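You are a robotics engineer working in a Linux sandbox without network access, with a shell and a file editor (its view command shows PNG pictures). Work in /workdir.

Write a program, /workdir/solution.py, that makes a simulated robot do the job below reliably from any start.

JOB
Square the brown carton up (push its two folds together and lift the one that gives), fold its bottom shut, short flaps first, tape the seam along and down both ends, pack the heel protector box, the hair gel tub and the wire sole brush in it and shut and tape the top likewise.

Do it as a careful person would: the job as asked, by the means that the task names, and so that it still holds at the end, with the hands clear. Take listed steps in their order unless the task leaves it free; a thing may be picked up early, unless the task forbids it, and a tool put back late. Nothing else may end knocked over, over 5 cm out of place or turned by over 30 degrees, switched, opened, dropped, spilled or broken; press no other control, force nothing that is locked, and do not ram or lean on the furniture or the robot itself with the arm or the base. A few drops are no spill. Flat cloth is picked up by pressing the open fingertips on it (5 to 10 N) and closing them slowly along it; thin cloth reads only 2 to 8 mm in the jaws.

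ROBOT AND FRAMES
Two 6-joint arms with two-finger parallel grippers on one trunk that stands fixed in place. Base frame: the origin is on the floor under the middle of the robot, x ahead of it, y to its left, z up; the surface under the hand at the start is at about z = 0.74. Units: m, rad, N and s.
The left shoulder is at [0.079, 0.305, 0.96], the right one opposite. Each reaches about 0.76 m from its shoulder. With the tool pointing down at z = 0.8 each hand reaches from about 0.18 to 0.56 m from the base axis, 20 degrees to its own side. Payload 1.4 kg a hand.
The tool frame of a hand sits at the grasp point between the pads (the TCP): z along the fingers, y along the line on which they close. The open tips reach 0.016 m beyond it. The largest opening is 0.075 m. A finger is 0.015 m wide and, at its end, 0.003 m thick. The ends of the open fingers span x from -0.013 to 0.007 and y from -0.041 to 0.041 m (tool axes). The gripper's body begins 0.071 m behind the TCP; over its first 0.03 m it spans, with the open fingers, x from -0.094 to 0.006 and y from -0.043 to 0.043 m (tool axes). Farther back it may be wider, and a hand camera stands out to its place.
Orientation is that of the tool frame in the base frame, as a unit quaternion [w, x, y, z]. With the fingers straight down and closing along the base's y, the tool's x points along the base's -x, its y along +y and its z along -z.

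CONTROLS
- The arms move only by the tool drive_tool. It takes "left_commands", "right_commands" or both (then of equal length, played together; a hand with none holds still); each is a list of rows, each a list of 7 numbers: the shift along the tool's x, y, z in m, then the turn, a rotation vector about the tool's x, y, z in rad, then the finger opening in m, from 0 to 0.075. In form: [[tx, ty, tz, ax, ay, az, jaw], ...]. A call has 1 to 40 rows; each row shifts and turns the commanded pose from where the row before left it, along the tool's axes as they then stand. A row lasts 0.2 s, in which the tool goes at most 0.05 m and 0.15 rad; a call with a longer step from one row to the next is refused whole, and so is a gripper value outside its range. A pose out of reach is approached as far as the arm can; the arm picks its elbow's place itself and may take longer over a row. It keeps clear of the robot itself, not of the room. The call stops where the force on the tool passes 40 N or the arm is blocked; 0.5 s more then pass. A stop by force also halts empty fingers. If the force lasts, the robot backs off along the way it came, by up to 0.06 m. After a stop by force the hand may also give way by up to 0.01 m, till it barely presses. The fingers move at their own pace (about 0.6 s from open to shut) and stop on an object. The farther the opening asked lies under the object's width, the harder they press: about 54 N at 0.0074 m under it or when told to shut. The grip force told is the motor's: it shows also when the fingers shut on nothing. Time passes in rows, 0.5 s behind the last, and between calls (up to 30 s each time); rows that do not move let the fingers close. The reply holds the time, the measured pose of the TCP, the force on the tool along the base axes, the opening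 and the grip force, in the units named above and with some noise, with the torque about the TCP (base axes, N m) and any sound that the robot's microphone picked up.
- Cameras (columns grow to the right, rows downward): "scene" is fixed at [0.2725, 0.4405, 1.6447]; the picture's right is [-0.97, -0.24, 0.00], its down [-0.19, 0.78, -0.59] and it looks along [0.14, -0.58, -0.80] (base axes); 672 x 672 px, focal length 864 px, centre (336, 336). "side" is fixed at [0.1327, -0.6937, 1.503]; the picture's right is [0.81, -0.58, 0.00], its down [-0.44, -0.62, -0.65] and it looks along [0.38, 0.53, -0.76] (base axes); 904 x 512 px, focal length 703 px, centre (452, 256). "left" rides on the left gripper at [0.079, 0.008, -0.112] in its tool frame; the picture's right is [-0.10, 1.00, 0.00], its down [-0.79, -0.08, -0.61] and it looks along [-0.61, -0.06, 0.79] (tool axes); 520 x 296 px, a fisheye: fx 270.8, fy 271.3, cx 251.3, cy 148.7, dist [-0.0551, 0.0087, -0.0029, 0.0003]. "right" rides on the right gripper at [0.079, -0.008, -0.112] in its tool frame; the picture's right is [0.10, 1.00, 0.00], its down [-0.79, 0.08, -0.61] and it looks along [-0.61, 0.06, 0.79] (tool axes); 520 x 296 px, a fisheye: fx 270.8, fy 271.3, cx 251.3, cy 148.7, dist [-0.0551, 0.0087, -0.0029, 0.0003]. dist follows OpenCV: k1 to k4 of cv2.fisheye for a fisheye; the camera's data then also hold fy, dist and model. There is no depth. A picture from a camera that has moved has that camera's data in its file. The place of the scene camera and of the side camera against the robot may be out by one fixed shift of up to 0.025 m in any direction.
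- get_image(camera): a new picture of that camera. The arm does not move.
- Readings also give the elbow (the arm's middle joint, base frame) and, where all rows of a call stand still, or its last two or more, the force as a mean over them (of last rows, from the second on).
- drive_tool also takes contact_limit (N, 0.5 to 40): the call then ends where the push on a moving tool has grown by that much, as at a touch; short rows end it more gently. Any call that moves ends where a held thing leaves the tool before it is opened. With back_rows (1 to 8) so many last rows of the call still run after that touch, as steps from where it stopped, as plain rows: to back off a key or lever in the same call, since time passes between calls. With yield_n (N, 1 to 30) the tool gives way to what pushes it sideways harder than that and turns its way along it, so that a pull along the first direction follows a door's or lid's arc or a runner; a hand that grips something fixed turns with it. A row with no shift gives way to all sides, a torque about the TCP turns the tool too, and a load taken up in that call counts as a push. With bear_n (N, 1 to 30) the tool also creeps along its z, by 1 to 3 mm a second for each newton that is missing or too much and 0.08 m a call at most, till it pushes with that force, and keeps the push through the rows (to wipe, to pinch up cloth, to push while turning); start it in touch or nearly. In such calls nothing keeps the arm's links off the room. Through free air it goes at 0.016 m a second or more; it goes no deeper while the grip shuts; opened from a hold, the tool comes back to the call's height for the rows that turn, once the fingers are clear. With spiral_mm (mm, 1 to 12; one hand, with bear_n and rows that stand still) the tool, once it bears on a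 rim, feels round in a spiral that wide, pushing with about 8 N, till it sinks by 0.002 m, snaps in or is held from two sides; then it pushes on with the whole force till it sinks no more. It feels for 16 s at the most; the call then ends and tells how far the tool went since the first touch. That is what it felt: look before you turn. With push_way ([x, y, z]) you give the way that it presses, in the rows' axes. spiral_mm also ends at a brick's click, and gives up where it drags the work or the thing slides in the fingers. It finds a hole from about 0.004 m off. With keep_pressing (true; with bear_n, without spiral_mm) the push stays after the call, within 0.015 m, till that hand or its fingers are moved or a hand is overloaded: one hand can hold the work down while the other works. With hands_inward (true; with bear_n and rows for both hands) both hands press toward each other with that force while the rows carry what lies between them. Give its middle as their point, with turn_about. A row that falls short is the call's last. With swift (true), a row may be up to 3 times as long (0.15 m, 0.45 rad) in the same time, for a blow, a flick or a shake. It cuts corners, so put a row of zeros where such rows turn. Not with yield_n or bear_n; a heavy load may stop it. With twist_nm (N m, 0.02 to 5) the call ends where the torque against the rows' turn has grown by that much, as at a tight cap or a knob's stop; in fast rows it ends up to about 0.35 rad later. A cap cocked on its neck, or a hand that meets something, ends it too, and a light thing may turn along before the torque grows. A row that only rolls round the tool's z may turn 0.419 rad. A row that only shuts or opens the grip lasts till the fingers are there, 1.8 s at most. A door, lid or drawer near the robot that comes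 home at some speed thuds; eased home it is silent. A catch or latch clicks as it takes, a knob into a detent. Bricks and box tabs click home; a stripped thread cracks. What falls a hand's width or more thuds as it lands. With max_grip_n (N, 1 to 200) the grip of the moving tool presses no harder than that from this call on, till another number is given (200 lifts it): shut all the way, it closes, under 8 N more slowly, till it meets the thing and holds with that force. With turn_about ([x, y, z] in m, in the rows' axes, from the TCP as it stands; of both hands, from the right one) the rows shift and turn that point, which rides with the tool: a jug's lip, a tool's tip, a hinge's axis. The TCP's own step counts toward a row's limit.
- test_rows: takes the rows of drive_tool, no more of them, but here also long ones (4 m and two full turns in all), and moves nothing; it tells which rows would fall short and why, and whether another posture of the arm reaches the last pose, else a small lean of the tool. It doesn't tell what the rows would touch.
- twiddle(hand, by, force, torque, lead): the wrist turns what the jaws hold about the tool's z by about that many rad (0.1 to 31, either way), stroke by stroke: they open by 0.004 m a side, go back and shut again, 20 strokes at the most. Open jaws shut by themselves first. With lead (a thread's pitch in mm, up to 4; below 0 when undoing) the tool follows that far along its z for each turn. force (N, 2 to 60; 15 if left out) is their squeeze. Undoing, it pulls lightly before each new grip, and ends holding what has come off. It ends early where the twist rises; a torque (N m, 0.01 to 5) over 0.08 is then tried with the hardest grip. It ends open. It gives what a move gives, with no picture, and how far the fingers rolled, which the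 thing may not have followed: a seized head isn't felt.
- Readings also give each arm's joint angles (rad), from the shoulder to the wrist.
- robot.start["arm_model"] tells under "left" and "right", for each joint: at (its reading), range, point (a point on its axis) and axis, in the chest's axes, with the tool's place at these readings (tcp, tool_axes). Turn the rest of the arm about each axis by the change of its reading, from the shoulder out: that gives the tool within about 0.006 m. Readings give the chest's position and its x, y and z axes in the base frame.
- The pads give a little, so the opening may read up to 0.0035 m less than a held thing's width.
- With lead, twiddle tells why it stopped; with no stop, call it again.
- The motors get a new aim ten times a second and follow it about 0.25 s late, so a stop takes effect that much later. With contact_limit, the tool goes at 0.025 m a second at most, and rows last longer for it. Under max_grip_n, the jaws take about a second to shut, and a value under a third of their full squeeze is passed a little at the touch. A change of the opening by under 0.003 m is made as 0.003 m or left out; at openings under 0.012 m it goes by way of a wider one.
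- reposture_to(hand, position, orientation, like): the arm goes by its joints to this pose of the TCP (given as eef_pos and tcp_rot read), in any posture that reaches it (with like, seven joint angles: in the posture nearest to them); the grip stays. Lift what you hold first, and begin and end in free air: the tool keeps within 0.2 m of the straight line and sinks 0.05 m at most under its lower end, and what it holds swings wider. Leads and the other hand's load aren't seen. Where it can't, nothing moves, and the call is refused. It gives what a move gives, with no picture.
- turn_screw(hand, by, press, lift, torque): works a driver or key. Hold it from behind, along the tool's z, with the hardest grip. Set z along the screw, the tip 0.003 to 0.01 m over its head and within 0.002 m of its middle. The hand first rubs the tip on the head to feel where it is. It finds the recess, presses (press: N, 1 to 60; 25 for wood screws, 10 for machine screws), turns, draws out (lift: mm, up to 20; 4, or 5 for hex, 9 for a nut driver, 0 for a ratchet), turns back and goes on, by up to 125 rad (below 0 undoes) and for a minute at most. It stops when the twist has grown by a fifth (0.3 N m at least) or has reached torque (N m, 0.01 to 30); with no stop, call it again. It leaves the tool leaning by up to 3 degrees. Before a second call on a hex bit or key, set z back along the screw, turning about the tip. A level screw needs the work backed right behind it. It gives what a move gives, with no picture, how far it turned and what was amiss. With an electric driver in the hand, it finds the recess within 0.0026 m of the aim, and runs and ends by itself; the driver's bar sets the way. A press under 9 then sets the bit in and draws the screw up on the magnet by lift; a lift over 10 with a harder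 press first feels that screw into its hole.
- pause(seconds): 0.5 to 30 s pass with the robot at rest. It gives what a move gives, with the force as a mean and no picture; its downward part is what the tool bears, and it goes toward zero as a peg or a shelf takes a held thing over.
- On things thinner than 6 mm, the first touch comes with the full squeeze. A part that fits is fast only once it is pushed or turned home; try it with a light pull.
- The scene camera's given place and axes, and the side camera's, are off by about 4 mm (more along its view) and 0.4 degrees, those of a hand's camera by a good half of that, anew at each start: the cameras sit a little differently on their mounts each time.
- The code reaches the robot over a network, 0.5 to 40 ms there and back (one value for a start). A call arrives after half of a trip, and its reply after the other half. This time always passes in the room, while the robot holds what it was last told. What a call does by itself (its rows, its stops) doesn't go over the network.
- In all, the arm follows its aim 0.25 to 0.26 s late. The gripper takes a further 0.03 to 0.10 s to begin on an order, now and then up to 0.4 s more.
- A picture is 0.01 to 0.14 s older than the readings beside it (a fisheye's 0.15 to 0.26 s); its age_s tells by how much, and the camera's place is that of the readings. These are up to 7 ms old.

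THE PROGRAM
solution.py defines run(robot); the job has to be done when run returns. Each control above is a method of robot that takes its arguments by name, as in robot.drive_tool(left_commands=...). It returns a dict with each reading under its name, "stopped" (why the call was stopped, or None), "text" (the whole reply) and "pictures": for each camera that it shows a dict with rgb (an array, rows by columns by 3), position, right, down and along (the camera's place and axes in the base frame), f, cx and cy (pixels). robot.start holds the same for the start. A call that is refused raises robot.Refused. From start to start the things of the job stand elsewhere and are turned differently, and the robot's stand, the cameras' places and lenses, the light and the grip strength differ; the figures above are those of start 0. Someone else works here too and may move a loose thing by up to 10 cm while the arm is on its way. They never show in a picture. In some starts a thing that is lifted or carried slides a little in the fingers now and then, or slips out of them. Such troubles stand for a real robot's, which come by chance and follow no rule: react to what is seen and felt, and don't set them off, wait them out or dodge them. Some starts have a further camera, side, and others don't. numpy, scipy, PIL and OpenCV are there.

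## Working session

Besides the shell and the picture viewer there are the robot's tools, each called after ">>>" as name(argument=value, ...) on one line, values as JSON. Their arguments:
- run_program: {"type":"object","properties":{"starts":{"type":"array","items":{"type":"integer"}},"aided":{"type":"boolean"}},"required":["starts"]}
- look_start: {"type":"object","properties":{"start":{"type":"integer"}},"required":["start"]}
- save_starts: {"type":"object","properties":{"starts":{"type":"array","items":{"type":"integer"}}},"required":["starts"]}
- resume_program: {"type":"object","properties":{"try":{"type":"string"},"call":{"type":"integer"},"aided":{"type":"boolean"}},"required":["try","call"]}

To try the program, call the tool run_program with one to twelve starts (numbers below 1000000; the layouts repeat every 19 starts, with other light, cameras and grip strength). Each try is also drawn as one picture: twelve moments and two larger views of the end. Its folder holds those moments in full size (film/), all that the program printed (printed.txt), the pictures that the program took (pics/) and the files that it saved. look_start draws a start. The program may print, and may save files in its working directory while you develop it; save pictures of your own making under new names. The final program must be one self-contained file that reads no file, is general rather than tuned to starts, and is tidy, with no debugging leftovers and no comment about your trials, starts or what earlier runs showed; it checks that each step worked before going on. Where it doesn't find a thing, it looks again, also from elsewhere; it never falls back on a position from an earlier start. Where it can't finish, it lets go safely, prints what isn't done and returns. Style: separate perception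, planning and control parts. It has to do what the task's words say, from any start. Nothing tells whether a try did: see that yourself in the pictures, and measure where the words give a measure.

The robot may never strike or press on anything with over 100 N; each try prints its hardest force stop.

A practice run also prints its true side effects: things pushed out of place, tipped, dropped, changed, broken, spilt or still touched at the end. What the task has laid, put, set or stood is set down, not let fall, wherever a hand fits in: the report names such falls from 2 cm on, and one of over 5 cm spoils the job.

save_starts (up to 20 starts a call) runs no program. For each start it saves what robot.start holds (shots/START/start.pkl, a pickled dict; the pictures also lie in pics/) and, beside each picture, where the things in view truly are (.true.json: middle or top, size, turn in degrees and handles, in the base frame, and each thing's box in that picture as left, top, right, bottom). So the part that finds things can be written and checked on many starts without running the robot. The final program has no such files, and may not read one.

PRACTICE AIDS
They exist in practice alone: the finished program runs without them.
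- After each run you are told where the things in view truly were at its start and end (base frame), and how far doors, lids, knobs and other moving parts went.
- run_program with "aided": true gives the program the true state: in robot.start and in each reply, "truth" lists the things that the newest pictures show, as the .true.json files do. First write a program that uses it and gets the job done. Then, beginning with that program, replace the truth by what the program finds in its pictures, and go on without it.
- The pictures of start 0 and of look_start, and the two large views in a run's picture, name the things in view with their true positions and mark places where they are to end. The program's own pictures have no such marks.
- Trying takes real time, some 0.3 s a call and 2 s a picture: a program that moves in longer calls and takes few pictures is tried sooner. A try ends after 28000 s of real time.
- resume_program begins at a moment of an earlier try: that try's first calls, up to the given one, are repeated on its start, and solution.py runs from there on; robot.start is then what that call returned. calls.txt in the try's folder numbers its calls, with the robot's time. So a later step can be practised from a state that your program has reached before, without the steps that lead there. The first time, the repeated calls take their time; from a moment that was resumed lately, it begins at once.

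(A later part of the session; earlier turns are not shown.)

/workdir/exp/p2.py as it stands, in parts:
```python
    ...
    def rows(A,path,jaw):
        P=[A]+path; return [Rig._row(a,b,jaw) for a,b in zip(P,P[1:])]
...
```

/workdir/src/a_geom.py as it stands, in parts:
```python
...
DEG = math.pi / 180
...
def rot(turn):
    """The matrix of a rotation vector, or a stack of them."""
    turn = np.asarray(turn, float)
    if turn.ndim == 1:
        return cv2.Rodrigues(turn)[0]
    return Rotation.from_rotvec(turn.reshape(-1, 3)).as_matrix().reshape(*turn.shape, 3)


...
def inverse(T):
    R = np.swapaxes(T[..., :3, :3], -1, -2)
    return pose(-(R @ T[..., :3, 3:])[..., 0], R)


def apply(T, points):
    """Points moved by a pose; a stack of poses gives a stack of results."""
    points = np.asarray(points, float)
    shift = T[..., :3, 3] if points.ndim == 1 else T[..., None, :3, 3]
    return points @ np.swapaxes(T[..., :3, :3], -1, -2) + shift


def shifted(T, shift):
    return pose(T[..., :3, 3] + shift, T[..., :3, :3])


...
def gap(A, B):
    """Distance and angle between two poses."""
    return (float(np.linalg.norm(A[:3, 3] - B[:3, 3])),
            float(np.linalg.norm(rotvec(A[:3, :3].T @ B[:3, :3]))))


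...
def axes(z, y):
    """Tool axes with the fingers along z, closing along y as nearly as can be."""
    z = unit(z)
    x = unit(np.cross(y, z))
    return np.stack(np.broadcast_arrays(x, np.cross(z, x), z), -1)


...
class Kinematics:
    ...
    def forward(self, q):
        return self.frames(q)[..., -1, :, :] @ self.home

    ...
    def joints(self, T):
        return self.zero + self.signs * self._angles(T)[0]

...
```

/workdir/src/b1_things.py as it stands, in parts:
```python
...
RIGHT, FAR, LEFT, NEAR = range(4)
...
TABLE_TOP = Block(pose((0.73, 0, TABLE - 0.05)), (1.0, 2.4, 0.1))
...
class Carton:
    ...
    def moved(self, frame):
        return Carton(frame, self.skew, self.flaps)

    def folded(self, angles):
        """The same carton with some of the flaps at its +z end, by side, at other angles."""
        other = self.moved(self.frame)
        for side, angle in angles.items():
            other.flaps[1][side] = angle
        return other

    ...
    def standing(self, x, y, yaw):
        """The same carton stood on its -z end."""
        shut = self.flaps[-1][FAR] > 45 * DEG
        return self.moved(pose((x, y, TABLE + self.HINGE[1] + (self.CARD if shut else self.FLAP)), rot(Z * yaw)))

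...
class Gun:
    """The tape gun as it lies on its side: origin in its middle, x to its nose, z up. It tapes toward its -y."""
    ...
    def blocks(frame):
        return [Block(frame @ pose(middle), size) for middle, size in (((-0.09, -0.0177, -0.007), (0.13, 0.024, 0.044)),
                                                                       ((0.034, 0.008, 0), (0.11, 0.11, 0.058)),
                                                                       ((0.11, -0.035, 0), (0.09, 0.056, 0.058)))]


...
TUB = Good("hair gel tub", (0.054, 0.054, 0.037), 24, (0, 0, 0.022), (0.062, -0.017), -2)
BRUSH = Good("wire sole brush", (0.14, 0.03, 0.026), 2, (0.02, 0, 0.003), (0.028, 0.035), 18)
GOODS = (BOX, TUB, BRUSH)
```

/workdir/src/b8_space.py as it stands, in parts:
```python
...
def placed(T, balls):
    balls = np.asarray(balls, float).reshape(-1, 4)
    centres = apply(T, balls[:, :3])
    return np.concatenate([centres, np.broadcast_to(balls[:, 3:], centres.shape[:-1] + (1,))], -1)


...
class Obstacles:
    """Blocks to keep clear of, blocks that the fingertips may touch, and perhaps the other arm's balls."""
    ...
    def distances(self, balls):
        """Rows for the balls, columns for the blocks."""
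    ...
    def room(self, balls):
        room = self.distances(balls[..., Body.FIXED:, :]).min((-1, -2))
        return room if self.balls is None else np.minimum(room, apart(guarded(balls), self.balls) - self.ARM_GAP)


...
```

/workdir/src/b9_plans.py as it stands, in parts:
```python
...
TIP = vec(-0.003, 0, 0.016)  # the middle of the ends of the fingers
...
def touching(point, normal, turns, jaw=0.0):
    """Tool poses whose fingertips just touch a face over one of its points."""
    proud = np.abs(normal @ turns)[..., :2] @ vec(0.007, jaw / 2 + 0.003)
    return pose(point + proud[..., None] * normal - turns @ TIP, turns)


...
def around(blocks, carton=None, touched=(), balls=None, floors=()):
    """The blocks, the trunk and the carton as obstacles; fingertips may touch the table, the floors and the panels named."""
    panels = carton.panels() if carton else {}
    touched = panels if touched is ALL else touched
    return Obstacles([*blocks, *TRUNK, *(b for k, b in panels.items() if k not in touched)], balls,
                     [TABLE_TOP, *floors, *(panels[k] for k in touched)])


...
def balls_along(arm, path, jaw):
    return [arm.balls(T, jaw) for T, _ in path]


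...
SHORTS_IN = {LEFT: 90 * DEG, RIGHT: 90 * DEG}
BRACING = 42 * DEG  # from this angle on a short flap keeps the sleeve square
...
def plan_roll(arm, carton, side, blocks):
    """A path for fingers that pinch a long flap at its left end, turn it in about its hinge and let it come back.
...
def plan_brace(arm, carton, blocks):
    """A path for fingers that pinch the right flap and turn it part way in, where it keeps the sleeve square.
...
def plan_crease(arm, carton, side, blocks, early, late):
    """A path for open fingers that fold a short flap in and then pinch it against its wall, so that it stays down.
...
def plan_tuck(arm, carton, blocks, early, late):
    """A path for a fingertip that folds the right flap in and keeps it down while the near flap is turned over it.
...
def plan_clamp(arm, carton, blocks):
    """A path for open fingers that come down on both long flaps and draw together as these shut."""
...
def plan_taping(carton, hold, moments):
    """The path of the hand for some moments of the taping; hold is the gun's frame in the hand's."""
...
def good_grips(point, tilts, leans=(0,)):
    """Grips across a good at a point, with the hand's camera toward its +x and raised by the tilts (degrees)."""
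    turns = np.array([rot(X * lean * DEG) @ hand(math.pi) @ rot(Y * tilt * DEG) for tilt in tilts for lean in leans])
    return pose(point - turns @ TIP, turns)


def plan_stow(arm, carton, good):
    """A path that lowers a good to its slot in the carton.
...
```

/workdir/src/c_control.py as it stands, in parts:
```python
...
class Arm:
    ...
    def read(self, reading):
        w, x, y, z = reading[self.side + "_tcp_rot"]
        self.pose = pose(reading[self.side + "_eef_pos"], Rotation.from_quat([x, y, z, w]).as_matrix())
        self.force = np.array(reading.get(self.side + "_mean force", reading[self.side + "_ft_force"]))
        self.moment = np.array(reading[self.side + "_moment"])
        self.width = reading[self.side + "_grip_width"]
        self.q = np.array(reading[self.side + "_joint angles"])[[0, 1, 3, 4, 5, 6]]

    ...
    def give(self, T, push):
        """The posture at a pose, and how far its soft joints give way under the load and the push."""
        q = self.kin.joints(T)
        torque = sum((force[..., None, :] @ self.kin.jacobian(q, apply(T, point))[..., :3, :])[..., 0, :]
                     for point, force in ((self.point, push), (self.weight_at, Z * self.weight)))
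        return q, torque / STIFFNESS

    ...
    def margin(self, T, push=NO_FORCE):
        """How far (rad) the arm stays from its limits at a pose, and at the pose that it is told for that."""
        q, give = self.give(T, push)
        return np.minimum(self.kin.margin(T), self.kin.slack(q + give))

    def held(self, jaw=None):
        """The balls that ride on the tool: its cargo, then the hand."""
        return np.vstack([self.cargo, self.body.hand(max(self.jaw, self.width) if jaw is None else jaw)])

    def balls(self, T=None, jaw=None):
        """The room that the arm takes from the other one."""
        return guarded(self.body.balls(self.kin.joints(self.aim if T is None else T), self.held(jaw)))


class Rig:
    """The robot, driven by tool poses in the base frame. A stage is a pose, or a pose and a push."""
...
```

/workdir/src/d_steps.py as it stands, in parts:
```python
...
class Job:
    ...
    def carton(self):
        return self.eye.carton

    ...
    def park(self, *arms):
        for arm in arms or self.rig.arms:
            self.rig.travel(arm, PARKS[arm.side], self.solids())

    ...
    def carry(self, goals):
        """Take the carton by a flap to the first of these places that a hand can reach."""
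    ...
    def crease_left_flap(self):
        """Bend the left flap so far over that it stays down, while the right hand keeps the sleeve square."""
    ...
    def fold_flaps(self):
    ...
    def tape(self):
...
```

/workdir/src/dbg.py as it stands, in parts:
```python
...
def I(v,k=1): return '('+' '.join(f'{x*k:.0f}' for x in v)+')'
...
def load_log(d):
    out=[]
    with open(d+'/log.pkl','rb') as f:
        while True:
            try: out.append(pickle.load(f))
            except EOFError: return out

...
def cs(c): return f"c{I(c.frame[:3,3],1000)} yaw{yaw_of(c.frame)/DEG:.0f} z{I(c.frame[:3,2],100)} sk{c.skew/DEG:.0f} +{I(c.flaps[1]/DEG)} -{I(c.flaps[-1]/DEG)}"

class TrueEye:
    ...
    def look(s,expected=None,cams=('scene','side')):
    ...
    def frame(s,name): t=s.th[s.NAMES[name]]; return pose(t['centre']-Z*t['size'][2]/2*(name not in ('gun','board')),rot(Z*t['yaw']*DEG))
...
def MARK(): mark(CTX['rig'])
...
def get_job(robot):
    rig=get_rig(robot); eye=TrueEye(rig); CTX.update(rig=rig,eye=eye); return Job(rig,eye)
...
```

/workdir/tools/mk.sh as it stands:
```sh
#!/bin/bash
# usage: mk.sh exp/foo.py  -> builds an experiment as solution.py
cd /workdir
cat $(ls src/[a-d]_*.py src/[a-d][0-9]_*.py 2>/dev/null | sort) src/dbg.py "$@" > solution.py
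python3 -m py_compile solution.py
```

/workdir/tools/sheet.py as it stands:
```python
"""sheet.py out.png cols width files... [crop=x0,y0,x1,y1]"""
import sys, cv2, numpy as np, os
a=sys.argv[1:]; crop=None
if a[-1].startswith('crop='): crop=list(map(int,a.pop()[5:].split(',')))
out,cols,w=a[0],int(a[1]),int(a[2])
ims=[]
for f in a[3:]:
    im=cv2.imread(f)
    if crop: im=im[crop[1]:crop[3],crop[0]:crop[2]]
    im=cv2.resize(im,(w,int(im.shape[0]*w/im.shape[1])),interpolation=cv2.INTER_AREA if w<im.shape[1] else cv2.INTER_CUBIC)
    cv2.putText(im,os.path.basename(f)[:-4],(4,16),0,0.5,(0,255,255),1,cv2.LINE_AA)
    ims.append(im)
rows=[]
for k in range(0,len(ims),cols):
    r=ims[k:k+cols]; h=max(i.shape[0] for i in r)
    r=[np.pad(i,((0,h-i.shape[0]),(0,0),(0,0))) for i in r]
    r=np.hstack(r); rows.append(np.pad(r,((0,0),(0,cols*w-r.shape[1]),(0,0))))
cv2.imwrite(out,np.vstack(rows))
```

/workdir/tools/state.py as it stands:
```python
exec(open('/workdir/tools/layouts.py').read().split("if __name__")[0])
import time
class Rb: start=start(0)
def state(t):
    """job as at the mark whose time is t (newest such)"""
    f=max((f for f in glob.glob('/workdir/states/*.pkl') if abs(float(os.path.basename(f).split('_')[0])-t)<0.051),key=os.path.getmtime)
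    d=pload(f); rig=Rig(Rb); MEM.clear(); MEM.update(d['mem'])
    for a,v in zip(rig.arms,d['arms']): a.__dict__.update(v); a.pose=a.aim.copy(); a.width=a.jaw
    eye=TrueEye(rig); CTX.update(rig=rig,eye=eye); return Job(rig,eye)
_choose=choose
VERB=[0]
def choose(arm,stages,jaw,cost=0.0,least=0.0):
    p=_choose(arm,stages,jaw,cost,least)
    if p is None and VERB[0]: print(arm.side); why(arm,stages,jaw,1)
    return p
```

```bash
cd /workdir && cat > tmp/t8.py <<'E'
exec(open('/workdir/tools/state.py').read())
L=load_log('runs/085_start0')
for e in L:
    if 503<e['t']<517 or 446<e['t']<457:
        r=e['right']; print(e['t'],I(r['aim'][:3,3],1000),I(r['pose'][:3,3]-r['aim'][:3,3],1000),I(r['told'][:3,3]-r['aim'][:3,3],1000),I(r['F']),round(r['w'],4))
j=state(486.8); c=j.carton; R=j.right
for g in GOODS:
  R.carry(placed(inverse(good_grips(g.grip,[12])[0]),g.balls))
  p=plan_stow(R,c,g)
  sp=around([],c,[(s,-1) for s in range(4)])
  for T,_ in p:
    b=R.body.balls(R.kin.joints(T),R.held(g.size[1])); d=sp.distances(b[2:]); d[10:15]=1
    w=np.unravel_index(d.argmin(),d.shape); print(g.name[:5],I([d.min()],1000),w[0]+2-5*(w[0]>10),w[1],end=' | ')
  print()
E
python3 tmp/t8.py; ls runs/085_start0/pics | tail -24
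```

```text
446.6 (442 -187 869) (-2 -1 -2) (2 -1 -1) (-2 -1 -0) 0.048
448.2 (437 -217 825) (1 2 1) (3 -0 0) (1 0 2) 0.048
449.2 (437 -217 810) (2 1 1) (3 -2 -0) (-0 1 1) 0.048
450.1 (438 -217 798) (2 1 1) (3 -2 -1) (0 0 1) 0.048
451.0 (438 -217 788) (3 1 1) (3 -2 -1) (-2 -0 1) 0.048
451.7 (438 -217 780) (8 1 6) (3 -2 -1) (0 0 2) 0.048
452.7 (438 -217 780) (9 1 6) (3 -2 -1) (2 1 1) 0.0616
456.1 (438 -189 969) (1 -2 -5) (3 -3 -1) (0 0 -2) 0.0616
503.6 (484 -276 900) (4 -5 12) (-0 5 -9) (-2 -1 5) 0.0293
505.1 (483 -277 855) (-15 14 -23) (-11 15 -22) (0 1 2) 0.0293
506.2 (483 -277 855) (-5 5 -10) (1 4 -3) (-2 -1 -2) 0.0293
507.7 (492 -244 809) (5 -0 5) (7 0 5) (1 -0 1) 0.0293
508.5 (492 -244 809) (-1 1 0) (2 1 1) (6 0 -2) 0.0293
509.5 (492 -244 794) (3 1 5) (3 0 1) (-1 -1 2) 0.0293
510.4 (492 -244 782) (13 4 14) (3 0 1) (-2 -1 4) 0.0293
511.1 (492 -244 794) (8 4 5) (3 0 1) (2 -0 -2) 0.0293
512.5 (492 -244 794) (8 2 6) (3 0 1) (1 0 1) 0.0433
515.5 (479 -279 954) (-2 0 -5) (1 -0 -1) (-4 -1 -3) 0.0433
heel  (57) 52 9 | heel  (28) 51 5 | heel  (19) 30 9 | heel  (2) 30 9 | heel  (2) 30 9 | heel  (2) 30 9 | heel  (2) 30 8 | heel  (0) 13 7 | 
hair  (59) 51 9 | hair  (26) 52 5 | hair  (18) 38 5 | hair  (2) 33 9 | hair  (2) 33 9 | hair  (2) 33 9 | hair  (2) 33 9 | hair  (-1) 13 3 | 
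wire  (56) 51 9 | wire  (36) 46 5 | wire  (19) 28 9 | wire  (9) 25 5 | wire  (6) 13 3 | wire  (0) 13 3 | wire  (-0) 13 3 | wire  (-0) 13 3 | 
533_right.json
533_right.png
537_scene.json
537_scene.png
538_right.json
538_right.png
539_scene.json
539_scene.png
540_right.json
540_right.png
543_scene.json
543_scene.png
544_side.json
544_side.png
545_scene.json
545_scene.png
546_right.json
546_right.png
547_scene.json
547_scene.png
551_scene.json
551_scene.png
552_side.json
552_side.png
```

```bash
cd /workdir && cd runs/085_start0/pics && ls *.png | tail -22 | tr '\n' ' '; cd /workdir; python3 tools/sheet.py tmp/a.png 2 1300 runs/085_start0/pics/543_scene.png runs/085_start0/pics/552_side.png runs/085_start0/pics/540_right.png runs/085_start0/pics/546_right.png
```

```text
510_scene.png 511_side.png 512_scene.png 513_right.png 514_scene.png 520_scene.png 521_side.png 530_scene.png 531_right.png 532_scene.png 533_right.png 537_scene.png 538_right.png 539_scene.png 540_right.png 543_scene.png 544_side.png 545_scene.png 546_right.png 547_scene.png 551_scene.png 552_side.png 
```

View /workdir/tmp/a.png

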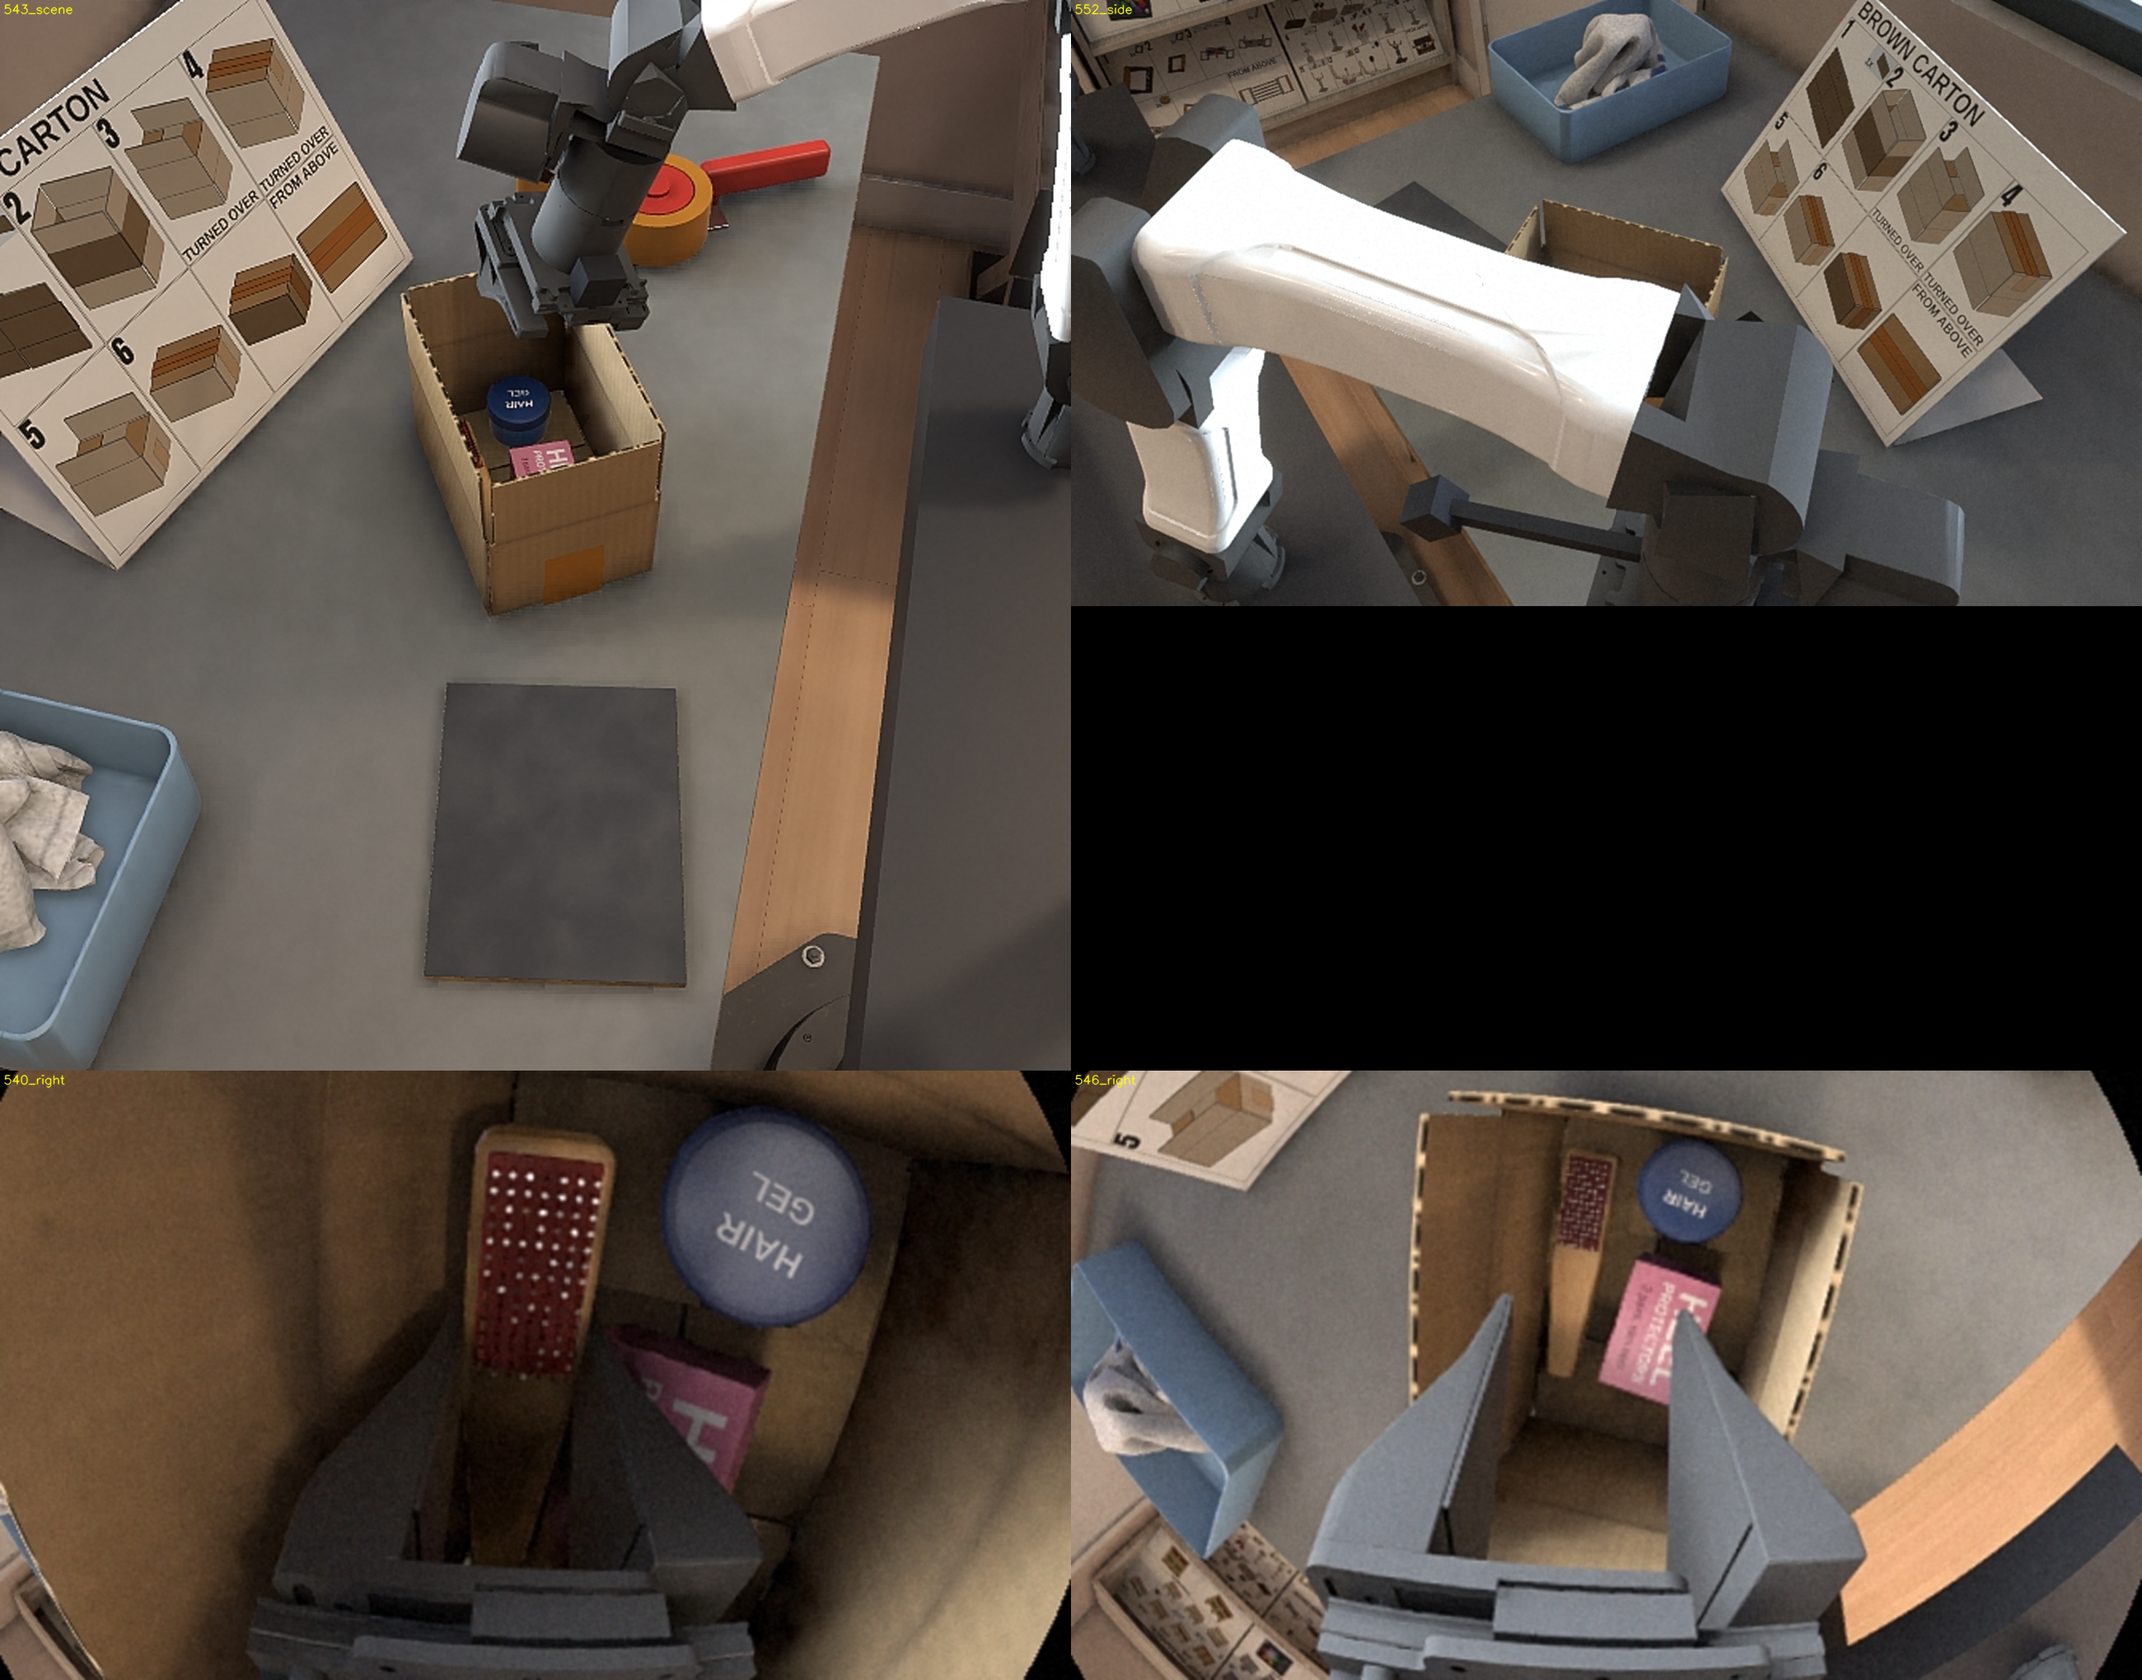

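```bash
cd /workdir && sed -i 's/(0.02, 0, 0.003), (0.028, 0.035), 18)/(0.02, 0, 0.003), (0.035, 0.037), 18)/' src/b1_things.py && cat > exp/q1.py <<'E'
def run(robot):
    j=get_job(robot); c=j.eye.look(j.carton.folded({}))
    try:
        j.crease_left_flap(); j.fold_flaps(); MARK(); j.tape(); j.park(); j.eye.look(); MARK()
    except Trouble as e: print('TROUBLE',e)
E
cat > tmp/t7.py <<'E'
exec(open('/workdir/tools/state.py').read())
j=state(524.2); c=j.carton; L,R=j.rig.arms; VERB[0]=1; print(cs(c)); B=j.eye.blocks()
def check(c):
    br=plan_brace(R,c,B); print('brace',br is not None,R.note)
    cr=plan_crease(L,c.folded({RIGHT:BRACING}),LEFT,B,*balls_along(R,br[5:7],0.004)); print('crease',cr is not None,L.note)
    c=c.folded({LEFT:85*DEG,RIGHT:15*DEG}); ro=plan_roll(L,c,NEAR,B); print('roll',ro is not None,L.note)
    tu=plan_tuck(R,c,B,L.balls(ro[2][0],0.004),np.vstack(balls_along(L,ro[3:],0.016))); print('tuck',tu is not None,R.note)
    c=c.folded({**SHORTS_IN,NEAR:40*DEG}); ro=plan_roll(L,c,FAR,B); print('far',ro is not None,L.note)
    print('clamp',plan_clamp(L,c,B) is not None,L.note)
check(c)
E
tools/mk.sh exp/q1.py && python3 tmp/t7.py
```

```text
c(456 -240 790) yaw-57 z(-0 0 100) sk-0 +(-1 -1 1 0) -(90 90 90 90)
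brace True (0.65, 0.0133, 0.0163)
crease True (0.52, 0.007, 0.007)
roll True (0.16, 0.0259, 0.0259)
tuck True (0.73, 0.0089, 0.0115)
far True (0.13, 0.0207, 0.0244)
clamp True (0.42, 0.0412, 0.0412)
```

>>> resume_program(try="085_start0", call=500, aided=true)

```text
start 0: the program ran to its end; ended at 646 s after 119 calls; force stops 0; side effects: carton back top is still touched; carton front top is still touched; tape gun is still touched; picture: runs/086_start0/film.png
truly, at the start (base frame, m): brown carton middle [0.43, -0.27, 0.742], turned -58.0 degrees; heel protector box middle [0.326, 0.103, 0.764], turned -165.0 degrees; brown carton inside top [0.394, -0.292, 0.808], turned -58.0 degrees; hair gel tub middle [0.406, 0.044, 0.766], turned -168.0 degrees; wire sole brush middle [0.383, -0.042, 0.761], turned -171.0 degrees; brown carton front bottom flap middle [0.361, -0.312, 0.742], turned to 0.0 degrees (shut 90.0, open 0.0); brown carton left bottom flap middle [0.346, -0.28, 0.748], turned to 0.0 degrees (shut 90.0, open 0.0); brown carton back bottom flap middle [0.429, -0.423, 0.75], turned to 0.0 degrees (shut 90.0, open 0.0); brown carton left wall middle [0.412, -0.24, 0.748], turned to 2.0 degrees (shut 90.0, open 0.0); brown carton back wall middle [0.498, -0.381, 0.75], turned to 178.0 degrees (shut 90.0, open 0.0); brown carton left top flap middle [0.478, -0.199, 0.748], turned to 0.0 degrees (shut 90.0, open 0.0); brown carton front top flap middle [0.499, -0.227, 0.742], turned to 0.0 degrees (shut 90.0, open 0.0); brown carton back top flap middle [0.567, -0.338, 0.75], turned to 0.0 degrees (shut 90.0, open 0.0); red tape gun middle [0.46, -0.673, 0.769], turned 5.0 degrees; goods board middle [0.366, 0.038, 0.744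], turned -168.0 degrees; carton leaflet middle [0.785, -0.317, 0.873], turned -107.0 degrees
truly, at the end (base frame, m): brown carton middle [0.512, -0.195, 0.79], turned -52.0 degrees; heel protector box middle [0.438, -0.238, 0.762], turned 126.0 degrees; hair gel tub middle [0.491, -0.301, 0.766], turned 24.0 degrees; wire sole brush middle [0.492, -0.225, 0.76], turned -54.0 degrees; brown carton left top flap middle [0.417, -0.183, 0.835], turned to 88.4 degrees (shut 90.0, open 0.0); brown carton back top flap middle [0.432, -0.259, 0.849], turned to 70.0 degrees (shut 90.0, open 0.0); red tape gun middle [0.385, -0.608, 0.787], turned 30.0 degrees; brown carton front top flap middle [0.487, -0.215, 0.848], turned to 72.0 degrees (shut 90.0, open 0.0); brown carton left wall middle [0.396, -0.157, 0.79], turned to 89.8 degrees (shut 90.0, open 0.0); brown carton back wall middle [0.408, -0.279, 0.79], turned to 90.2 degrees (shut 90.0, open 0.0); brown carton right top flap middle [0.503, -0.291, 0.835], turned to 88.3 degrees (shut 90.0, open 0.0); brown carton right wall middle [0.523, -0.317, 0.79], turned to 89.8 degrees (shut 90.0, open 0.0); goods board middle [0.366, 0.038, 0.744], turned -168.0 degrees; carton leaflet middle [0.785, -0.317, 0.873], turned -107.0 degrees
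truly, parts that move: brown carton front bottom flap turns from 90 (shut) to 0 (open) degrees: 0 at the start, 0 to 90.2 on the way, 89.9 at the end; brown carton left bottom flap turns from 90 (shut) to 0 (open) degrees: 0 at the start, 0 to 89.7 on the way, 89.6 at the end; brown carton back bottom flap turns from 90 (shut) to 0 (open) degrees: 0 at the start, 0 to 90.1 on the way, 90 at the end; brown carton left wall turns from 90 (shut) to 0 (open) degrees: 2 at the start, 2 to 89.9 on the way, 89.8 at the end; brown carton back wall turns from 90 (shut) to 0 (open) degrees: 178 at the start, 90.1 to 178 on the way, 90.2 at the end; brown carton left top flap turns from 90 (shut) to 0 (open) degrees: 0 at the start, 0 to 159.4 on the way, 88.4 at the end; brown carton front top flap turns from 90 (shut) to 0 (open) degrees: 0 at the start, -0.8 to 84.8 on the way, 72 at the end; brown carton back top flap turns from 90 (shut) to 0 (open) degrees: 0 at the start, -1.3 to 85.6 on the way, 70 at the end
resume at [524.2      0.2584   0.4383   0.9996   0.2375  -0.5485   0.9986] nearest 0.0011489125293076316
[braced] c(452 -240 790) yaw-55  sk0 +(41 -1 1 0) L(-2 -2 -0)(1 -0 -1) R(1 -1 -1)(3 -1 3)
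MARK  t 536.8 call 513
(0.61, 0.0069, 0.007)
[down] c(451 -239 790) yaw-55  sk0 +(15 -1 140 0) L(-1 3 -2)(-1 0 4) R(-2 -1 -3)(-1 0 2)
[pinched 0.0257] c(452 -236 791) yaw-53 z(-1 1 100) sk0 +(15 -1 159 0) L(-2 7 -2)(2 -3 5) R(1 5 0)(1 2 3)
[creased] c(449 -234 790) yaw-54  sk0 +(17 -1 87 0) L(-0 1 -5)(0 1 -0) R(-3 -1 -4)(0 -0 -4)
MARK  t 565.7 call 541
[pinch] c(448 -234 790) yaw-53  sk0 +(17 -1 87 -1) L(-4 -1 -1)(-1 1 7) R(-3 -1 -4)(-0 0 -1)
MARK  t 574.5 call 549
(0.22, 0.011, 0.0116)
[tucked] c(448 -233 790) yaw-52  sk0 +(99 -1 87 -1) L(-1 -0 -1)(-6 4 9) R(-1 1 -0)(1 -1 3)
[let go] c(450 -235 790) yaw-53  sk0 +(99 -1 87 38) L(-4 -2 -5)(3 -3 -6) R(-3 2 -1)(2 -2 3)
[trapped] c(450 -235 790) yaw-53  sk0 +(85 -1 87 36) L(-4 -1 -6)(0 -1 -1) R(-3 -1 -2)(3 -4 3)
MARK  t 602.8 call 574
[pinch] c(452 -234 790) yaw-52  sk0 +(85 1 87 36) L(1 -1 5)(-2 3 7) R(-3 -1 -2)(1 0 0)
MARK  t 610.6 call 584
[let go] c(452 -231 790) yaw-51  sk0 +(85 38 87 36) L(-1 -0 -6)(2 -1 -3) R(-3 -1 -2)(1 -1 1)
MARK  t 619.5 call 591
took gun 0.0218 (47 -22 10)
  <row 1 (left hand): the arm was blocked (hand on something outside)>[clamp] c(460 -237 790) yaw-51  sk0 +(88 72 88 70) L(0 0 0)(-0 1 2) R(0 0 0)(-0 1 -3)
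TROUBLE clamp
```

```bash
cd /workdir && cat > tmp/t8.py <<'E'
exec(open('/workdir/tools/state.py').read())
L=load_log('runs/086_start0'); j=state(619.5); c=j.carton; F=c.frame[:3,:3]
for e in L:
    if 632<e['t']:
        r=e['left']; print(e['t'],I(apply(inverse(c.frame),apply(r['aim'],TIP)),1000),I((apply(r['pose'],TIP)-apply(r['aim'],TIP))@F,1000),I((r['told'][:3,3]-r['aim'][:3,3])@F,1000),I(r['F']@F),round(r['w'],4),I(r['aim'][:3,2]@F,100), I(j.left.kin.joints(r['told'])-r['q'],100))
E
python3 tmp/t8.py; f=$(ls runs/086_start0/pics/*scene.png | tail -1); g=$(ls runs/086_start0/pics/*side.png | tail -1); python3 tools/sheet.py tmp/a.png 2 600 $f $g
```

```text
633.1 (-50 -0 131) (-0 -0 -0) (0 -0 -0) (-5 1 -1) 0.0745 (64 0 -77) (-0 0 -1 0 -1 0)
634.4 (-50 -0 86) (2 -3 10) (0 0 0) (3 0 5) 0.0749 (64 0 -77) (-1 1 1 -0 -1 -0)
635.2 (-50 -0 86) (3 -1 9) (-2 2 -8) (5 -1 3) 0.0745 (64 0 -77) (-1 3 -0 2 -1 -0)
635.9 (-50 -0 86) (3 -1 7) (-4 3 -14) (-4 0 3) 0.0749 (64 0 -77) (-1 3 0 2 -1 -0)
636.8 (-50 -0 76) (5 -1 10) (-7 4 -20) (-1 -0 5) 0.0686 (64 0 -77) (-1 4 1 3 -0 -0)
637.5 (-50 -0 76) (5 -1 9) (-12 5 -27) (-1 -1 7) 0.0686 (64 0 -77) (-1 4 2 4 -0 -0)
638.5 (-50 -0 76) (6 -1 6) (-23 7 -42) (0 0 7) 0.0686 (64 0 -77) (-1 6 2 8 -0 -0)
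639.4 (-50 -0 68) (6 -0 8) (-28 7 -46) (-0 -1 9) 0.055 (64 0 -77) (-1 6 4 9 0 -0)
640.1 (-50 -0 68) (6 -1 7) (-34 7 -52) (4 -2 8) 0.055 (64 0 -77) (-1 6 3 11 0 -0)
640.8 (-50 -0 68) (6 -1 6) (-39 8 -56) (-1 -0 8) 0.055 (64 0 -77) (-1 7 3 12 1 -0)
642.0 (-50 -0 62) (5 -1 7) (-44 9 -59) (-1 0 9) 0.0402 (64 0 -77) (-1 7 4 13 0 -1)
642.8 (-50 -0 62) (4 -1 7) (-48 9 -64) (0 -1 10) 0.0402 (64 0 -77) (-1 8 4 14 -0 -1)
643.5 (-50 -0 62) (4 -0 5) (-52 10 -68) (-7 -1 9) 0.0398 (64 0 -77) (-1 8 4 15 0 -1)
644.2 (-50 -0 56) (2 0 4) (-57 10 -71) (-4 -0 10) 0.0296 (64 0 -77) (-1 8 5 15 -0 -1)
644.9 (-50 -0 56) (3 -0 3) (-59 10 -73) (1 -1 10) 0.0293 (64 0 -77) (-1 8 5 16 -0 -1)
646.1 (-31 -1 77) (0 0 0) (0 0 0) (-1 0 2) 0.03 (71 0 -70) (0 0 0 0 0 0)
```

View /workdir/tmp/a.png

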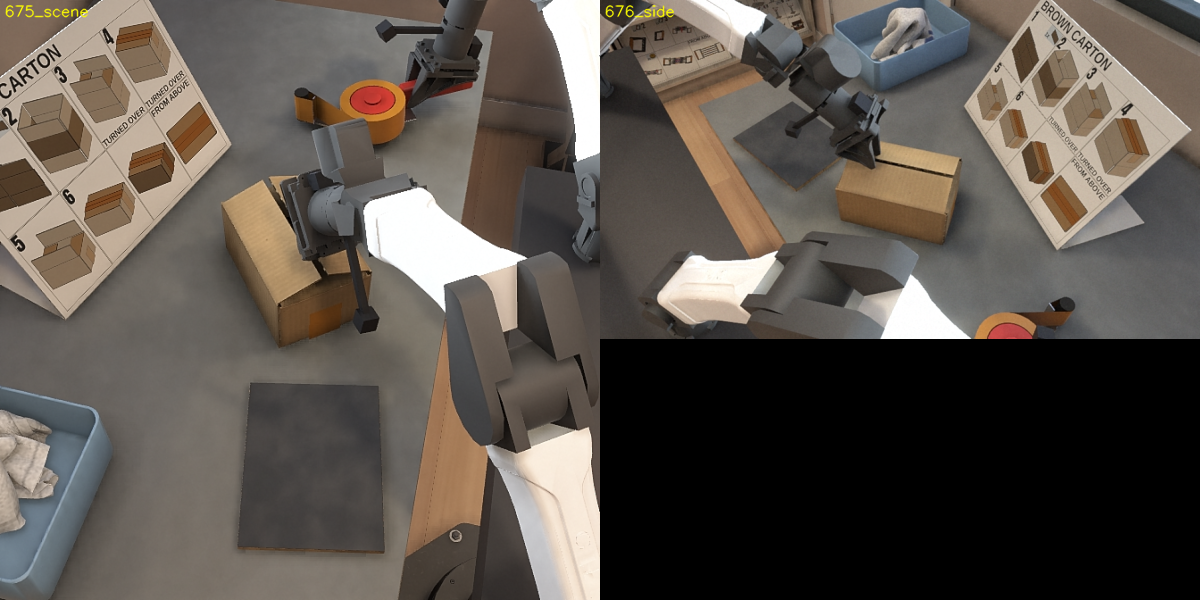

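```bash
cd /workdir && cat > tmp/t9.py <<'E'
exec(open('/workdir/tools/state.py').read())
rig=Rig(Rb); rows=[]; blk=[]
for d in sorted(glob.glob('runs/0*')):
    if not os.path.exists(d+'/log.pkl'): continue
    try: L=load_log(d)
    except Exception as e: continue
    for i,e in enumerate(L):
        for a in rig.arms:
            r=e.get(a.side)
            if not r or 'told' not in r: continue
            if e['stop'] and 'blocked' in str(e['stop']) and a.side in str(e['stop']) and i:
                p=L[i-1][a.side]; g=gap(p['told'],p['pose']); blk.append((d[5:8],a.side[0],e['t'],round(e['t']-L[i-1]['t'],1),round(g[0]*1000),round(g[1],2),I(a.kin.joints(p['told'])-p['q'],100),I(p['F']),str(e['stop'])[:70]))
            elif not e['stop']:
                g=gap(r['told'],r['pose']); rows.append((g[0],g[1],d[5:8],a.side[0],e['t'],I(a.kin.joints(r['told'])-r['q'],100),I(r['F']), round(e['t']-L[i-1]['t'],1), round(gap(r['told'],L[i-1][a.side]['told'])[0]*1000)))
for b in blk: print(*b)
rows.sort(key=lambda r:-r[0]); seen={}
for r in rows[:400]:
    if seen.setdefault(r[2]+r[3],0)<2 and r[0]>0.085: seen[r[2]+r[3]]+=1; print(round(r[0]*1000),round(r[1],2),*r[2:])
E
python3 tmp/t9.py | head -70
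```

```text
027 l 193.9 2.2 0 0.0 (0 -0 0 0 0 0) (-10 -2 4) stopped in row 1 (left hand): the arm was blocked (hand on something o
028 r 196.4 2.2 71 0.24 (-0 5 6 13 1 2) (4 1 7) stopped in row 6 (right hand): the arm was blocked; the commanded pose
054 l 153.8 3.3 76 0.27 (-1 7 2 13 1 -8) (-3 5 11) stopped in row 11 (left hand): the arm was blocked; the commanded pose
057 l 119.5 1.4 126 0.37 (-0 12 7 15 -11 -2) (-4 7 18) stopped in row 2 (left hand): the arm was blocked; the commanded pose 
060 l 116.6 1.4 105 0.31 (-0 9 4 17 3 3) (-2 3 12) stopped in row 2 (left hand): the arm was blocked; the commanded pose 
060 l 123.0 2.2 56 0.16 (-0 5 3 8 -0 2) (-2 3 5) stopped in row 6 (left hand): the arm was blocked; the commanded pose 
060 l 140.4 1.8 19 0.09 (0 1 -0 -9 -1 0) (-2 3 0) stopped in row 4 (left hand): the arm was blocked; the commanded pose 
060 l 147.9 3.0 2 0.01 (-0 0 -0 -1 -0 0) (-0 0 1) stopped in row 10 (left hand): the arm was blocked; the commanded pose
060 l 151.2 3.3 0 0.0 (0 0 -0 0 -0 -0) (-0 -1 -0) stopped in row 11 (left hand): the arm was blocked; the commanded pose
060 l 154.2 3.0 0 0.0 (0 -0 -0 0 0 0) (-1 0 1) stopped in row 10 (left hand): the arm was blocked; the commanded pose
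060 l 157.2 3.0 0 0.0 (0 0 0 -0 0 0) (-1 -1 0) stopped in row 10 (left hand): the arm was blocked; the commanded pose
060 l 160.4 3.2 0 0.0 (-0 -0 -0 0 0 0) (-1 0 2) stopped in row 10 (left hand): the arm was blocked; the commanded pose
060 l 163.4 3.0 0 0.0 (0 -0 -0 -0 -0 0) (-1 1 1) stopped in row 10 (left hand): the arm was blocked; the commanded pose
060 l 166.5 3.1 0 0.0 (0 -0 -0 0 -0 0) (0 -1 1) stopped in row 10 (left hand): the arm was blocked; the commanded pose
060 l 169.5 3.0 0 0.0 (0 -0 -0 0 -0 0) (-0 1 0) stopped in row 10 (left hand): the arm was blocked; the commanded pose
060 l 172.5 3.0 0 0.0 (0 0 0 -0 0 0) (1 0 0) stopped in row 10 (left hand): the arm was blocked; the commanded pose
060 l 175.6 3.1 0 0.0 (0 -0 0 0 0 0) (0 -1 0) stopped in row 10 (left hand): the arm was blocked; the commanded pose
060 l 178.6 3.0 0 0.0 (0 -0 -0 0 0 0) (1 0 1) stopped in row 10 (left hand): the arm was blocked; the commanded pose
060 l 181.8 3.2 0 0.0 (0 -0 0 0 -0 0) (-0 2 3) stopped in row 11 (left hand): the arm was blocked; the commanded pose
061 l 115.4 1.4 80 0.22 (-0 7 4 10 2 2) (-1 3 10) stopped in row 2 (left hand): the arm was blocked; the commanded pose 
061 l 122.5 1.2 58 0.2 (0 4 2 13 -1 2) (-2 1 5) stopped in row 1 (left hand): the arm was blocked; the commanded pose 
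064 l 180.7 1.7 103 0.37 (-3 9 4 20 4 -7) (-5 2 14) stopped in row 3 (left hand): the arm was blocked; the commanded pose 
067 l 177.5 1.8 81 0.26 (-0 4 3 19 -1 -0) (0 -0 6) stopped in row 4 (left hand): the arm was blocked; the commanded pose 
067 l 179.7 2.2 0 0.0 (-0 -0 -0 -0 -0 0) (-1 -0 1) stopped in row 6 (left hand): the arm was blocked; the commanded pose 
067 l 183.0 1.6 77 0.23 (-1 6 2 15 3 -1) (-1 2 9) stopped in row 3 (left hand): the arm was blocked; the commanded pose 
086 l 646.1 1.2 98 0.29 (-1 8 5 16 -0 -1) (-0 -2 10) stopped in row 1 (left hand): the arm was blocked (hand on something o
154 0.54 009 l 65.4 (13 -3 -7 -33 -31 11) (-4 31 1) 0.9 11
144 0.6 009 r 65.4 (14 4 6 26 -45 11) (3 -31 1) 0.9 9
143 0.5 009 l 64.5 (13 -2 -6 -30 -29 10) (-5 28 0) 1.0 11
143 0.64 054 r 143.7 (9 12 10 31 -26 8) (1 -16 22) 0.9 14
142 0.63 054 r 146.7 (8 11 10 32 -24 8) (2 -16 21) 3.0 0
137 0.57 009 r 64.5 (13 3 5 25 -43 10) (3 -28 1) 1.0 9
132 0.51 047 r 47.9 (12 5 5 16 -40 11) (1 -24 10) 0.9 20
130 0.47 043 r 45.8 (10 5 1 -22 -42 10) (-8 -24 13) 1.0 19
128 0.46 043 r 47.5 (10 6 2 -22 -42 10) (-2 -22 16) 1.7 10
126 0.37 057 l 118.1 (-0 12 7 15 -11 -2) (-4 7 18) 0.8 8
125 0.55 061 r 154.5 (7 9 9 30 -15 6) (6 -9 10) 1.0 17
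124 0.48 047 r 49.7 (11 5 5 16 -38 10) (-5 -23 8) 1.8 16
121 0.34 057 l 117.3 (-0 12 7 12 -11 -1) (-5 9 18) 0.9 21
121 0.55 061 r 152.8 (7 11 9 30 -13 5) (8 -8 11) 0.9 12
119 0.39 046 l 107.0 (12 -1 -1 -27 -25 8) (-8 29 5) 1.5 48
119 0.39 046 l 108.0 (12 -1 -2 -26 -26 8) (-4 28 6) 1.0 0
116 0.37 045 l 62.1 (13 1 -5 -23 -24 8) (-4 29 5) 1.4 46
116 0.37 045 l 62.8 (13 1 -5 -23 -24 8) (6 19 3) 0.7 0
114 0.45 044 r 34.5 (10 2 2 14 -40 11) (-4 -22 -0) 2.4 85
113 0.36 044 l 34.5 (12 -0 -4 -23 -23 8) (13 15 -0) 2.4 93
112 0.26 068 l 316.6 (4 11 7 12 3 -13) (10 -3 18) 0.9 0
112 0.3 063 l 158.1 (-1 13 6 9 11 -2) (-2 4 20) 0.8 11
112 0.27 068 l 317.3 (4 11 7 12 3 -13) (10 -3 17) 0.7 0
112 0.27 063 l 157.3 (-0 14 7 6 9 -2) (-4 5 21) 1.3 38
110 0.4 055 l 111.3 (6 1 -5 -30 -16 3) (-4 17 4) 1.0 19
110 0.36 043 l 37.3 (11 -0 -4 -23 -23 7) (8 18 3) 0.7 0
110 0.36 043 l 36.6 (11 -0 -4 -23 -23 7) (6 19 4) 0.7 0
110 0.4 055 l 112.2 (6 2 -5 -30 -17 3) (-3 19 5) 0.9 13
105 0.32 034 l 246.2 (1 13 7 10 12 -4) (-2 4 21) 1.8 30
105 0.31 060 l 115.2 (-0 9 4 17 3 3) (-2 3 12) 0.9 20
105 0.34 055 r 117.9 (10 1 2 17 -29 12) (10 -21 2) 0.9 3
104 0.34 055 r 117.0 (10 1 3 15 -29 12) (10 -22 2) 1.0 5
104 0.32 021 l 169.7 (6 10 8 10 -12 2) (2 11 16) 1.8 32
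103 0.37 064 l 179.0 (-3 9 4 20 4 -7) (-5 2 14) 1.1 10
102 0.31 067 l 314.0 (0 9 6 16 11 -3) (-0 -0 13) 0.9 0
102 0.31 067 l 314.8 (0 9 6 16 11 -3) (-0 -0 14) 0.8 0
102 0.43 046 r 37.2 (10 3 4 21 -30 9) (-2 -26 -2) 1.3 36
101 0.42 045 r 37.5 (10 3 5 22 -30 8) (-2 -26 -2) 1.4 37
101 0.42 046 r 38.0 (10 3 4 21 -30 8) (-5 -23 0) 0.8 7
101 0.41 045 r 38.2 (10 3 4 21 -29 8) (-2 -22 -1) 0.7 7
100 0.38 013 r 57.4 (17 17 -11 11 8 -23) (-4 -13 3) 0.7 32
100 0.33 030 l 219.0 (-0 7 6 19 -1 -2) (-2 -0 11) 1.3 0
100 0.33 067 r 330.5 (0 6 6 20 -7 18) (-2 -0 13) 1.1 22
100 0.29 065 r 149.3 (2 14 9 3 18 -8) (-2 -3 30) 1.1 24
```

```bash
cd /workdir && cat > tmp/t7.py <<'E'
exec(open('/workdir/tools/state.py').read())
j=state(619.5); c0=j.carton; L,R=j.rig.arms; VERB[0]=1; print(cs(c0)); B=j.eye.blocks()
hold=inverse(Gun.TAPING[0]); R.carry(placed(hold,Gun.BALLS),Gun.WEIGHT,apply(hold,Gun.HEAVY_AT))
for c in (c0,c0.standing(0.47,-0.24,-58*DEG),c0.moved(shifted(c0.frame,Z*0.062))):
  u,f=c.frame[:3,0],c.frame[:3,1]
  for x in (-0.05,-0.07):
    for lean in (5,15,25,40):
        out=[]
        for s in (1,-1):
            Rr=rot(-f*lean*DEG)@axes(-Z,f*s)
            T=touching(apply(c.frame,(x,0,0.0518)),Z,Rr); T2=shifted(T,Z*0.075)
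            L.trim=np.zeros(6); told=L.kin.forward(sum(L.give(T,-Z*10)))
            rooms=[Obstacles([TABLE_TOP],R.balls(plan_taping(c,hold,[(xx,_TOP,12,0,8)])[0][0],0.022)).room(L.body.balls(L.kin.joints(T),L.held(0.03))) for xx in (0.04,0.01)]
            out.append(f"m{min(L.margin(T,-Z*14),L.margin(T2)):.2f} strain {gap(told,T)[0]*1000:.0f} room{I(rooms,1000)}")
        print(x,lean,out)
E
python3 tmp/t7.py
```

```text
c(452 -231 790) yaw-51 z(0 0 100) sk-0 +(85 38 87 36) -(90 90 90 90)
-0.05 5 ['m-6.58 strain 158 room(29 2)', 'm-2.63 strain 92 room(-4 -33)']
-0.05 15 ['m-4.47 strain 120 room(14 -14)', 'm-1.02 strain 80 room(-1 -31)']
-0.05 25 ['m-2.27 strain 83 room(3 -26)', 'm-1.02 strain 94 room(25 -4)']
-0.05 40 ['m0.55 strain 87 room(35 7)', 'm-1.02 strain 111 room(62 33)']
-0.07 5 ['m-5.64 strain 133 room(28 1)', 'm-1.71 strain 70 room(-1 -29)']
-0.07 15 ['m-3.54 strain 96 room(14 -15)', 'm-1.02 strain 78 room(19 -11)']
-0.07 25 ['m-1.34 strain 62 room(3 -25)', 'm-1.02 strain 92 room(45 15)']
-0.07 40 ['m0.75 strain 84 room(54 26)', 'm-1.02 strain 108 room(82 53)']
-0.05 5 ['m-7.47 strain 180 room(44 18)', 'm-3.53 strain 114 room(14 -16)']
-0.05 15 ['m-5.36 strain 142 room(31 3)', 'm-1.31 strain 82 room(-0 -30)']
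-0.05 25 ['m-3.17 strain 105 room(21 -8)', 'm-0.97 strain 96 room(25 -4)']
-0.05 40 ['m0.17 strain 89 room(36 8)', 'm-0.98 strain 114 room(62 33)']
-0.07 5 ['m-6.53 strain 156 room(44 17)', 'm-2.61 strain 91 room(15 -14)']
-0.07 15 ['m-4.43 strain 118 room(31 3)', 'm-0.97 strain 80 room(19 -11)']
-0.07 25 ['m-2.24 strain 82 room(22 -6)', 'm-0.97 strain 94 room(45 15)']
-0.07 40 ['m0.55 strain 86 room(55 27)', 'm-0.98 strain 111 room(82 53)']
-0.05 5 ['m-7.74 strain 174 room(44 15)', 'm-3.92 strain 109 room(12 -18)']
-0.05 15 ['m-5.71 strain 138 room(32 5)', 'm-1.71 strain 76 room(-0 -30)']
-0.05 25 ['m-3.57 strain 101 room(21 -8)', 'm-1.02 strain 91 room(25 -4)']
-0.05 40 ['m-0.23 strain 83 room(35 7)', 'm-1.02 strain 110 room(62 33)']
-0.07 5 ['m-6.84 strain 151 room(46 18)', 'm-3.03 strain 87 room(15 -15)']
-0.07 15 ['m-4.82 strain 114 room(32 4)', 'm-1.02 strain 74 room(18 -11)']
-0.07 25 ['m-2.69 strain 78 room(22 -7)', 'm-1.02 strain 89 room(45 15)']
-0.07 40 ['m0.42 strain 81 room(54 26)', 'm-1.02 strain 108 room(82 53)']
```

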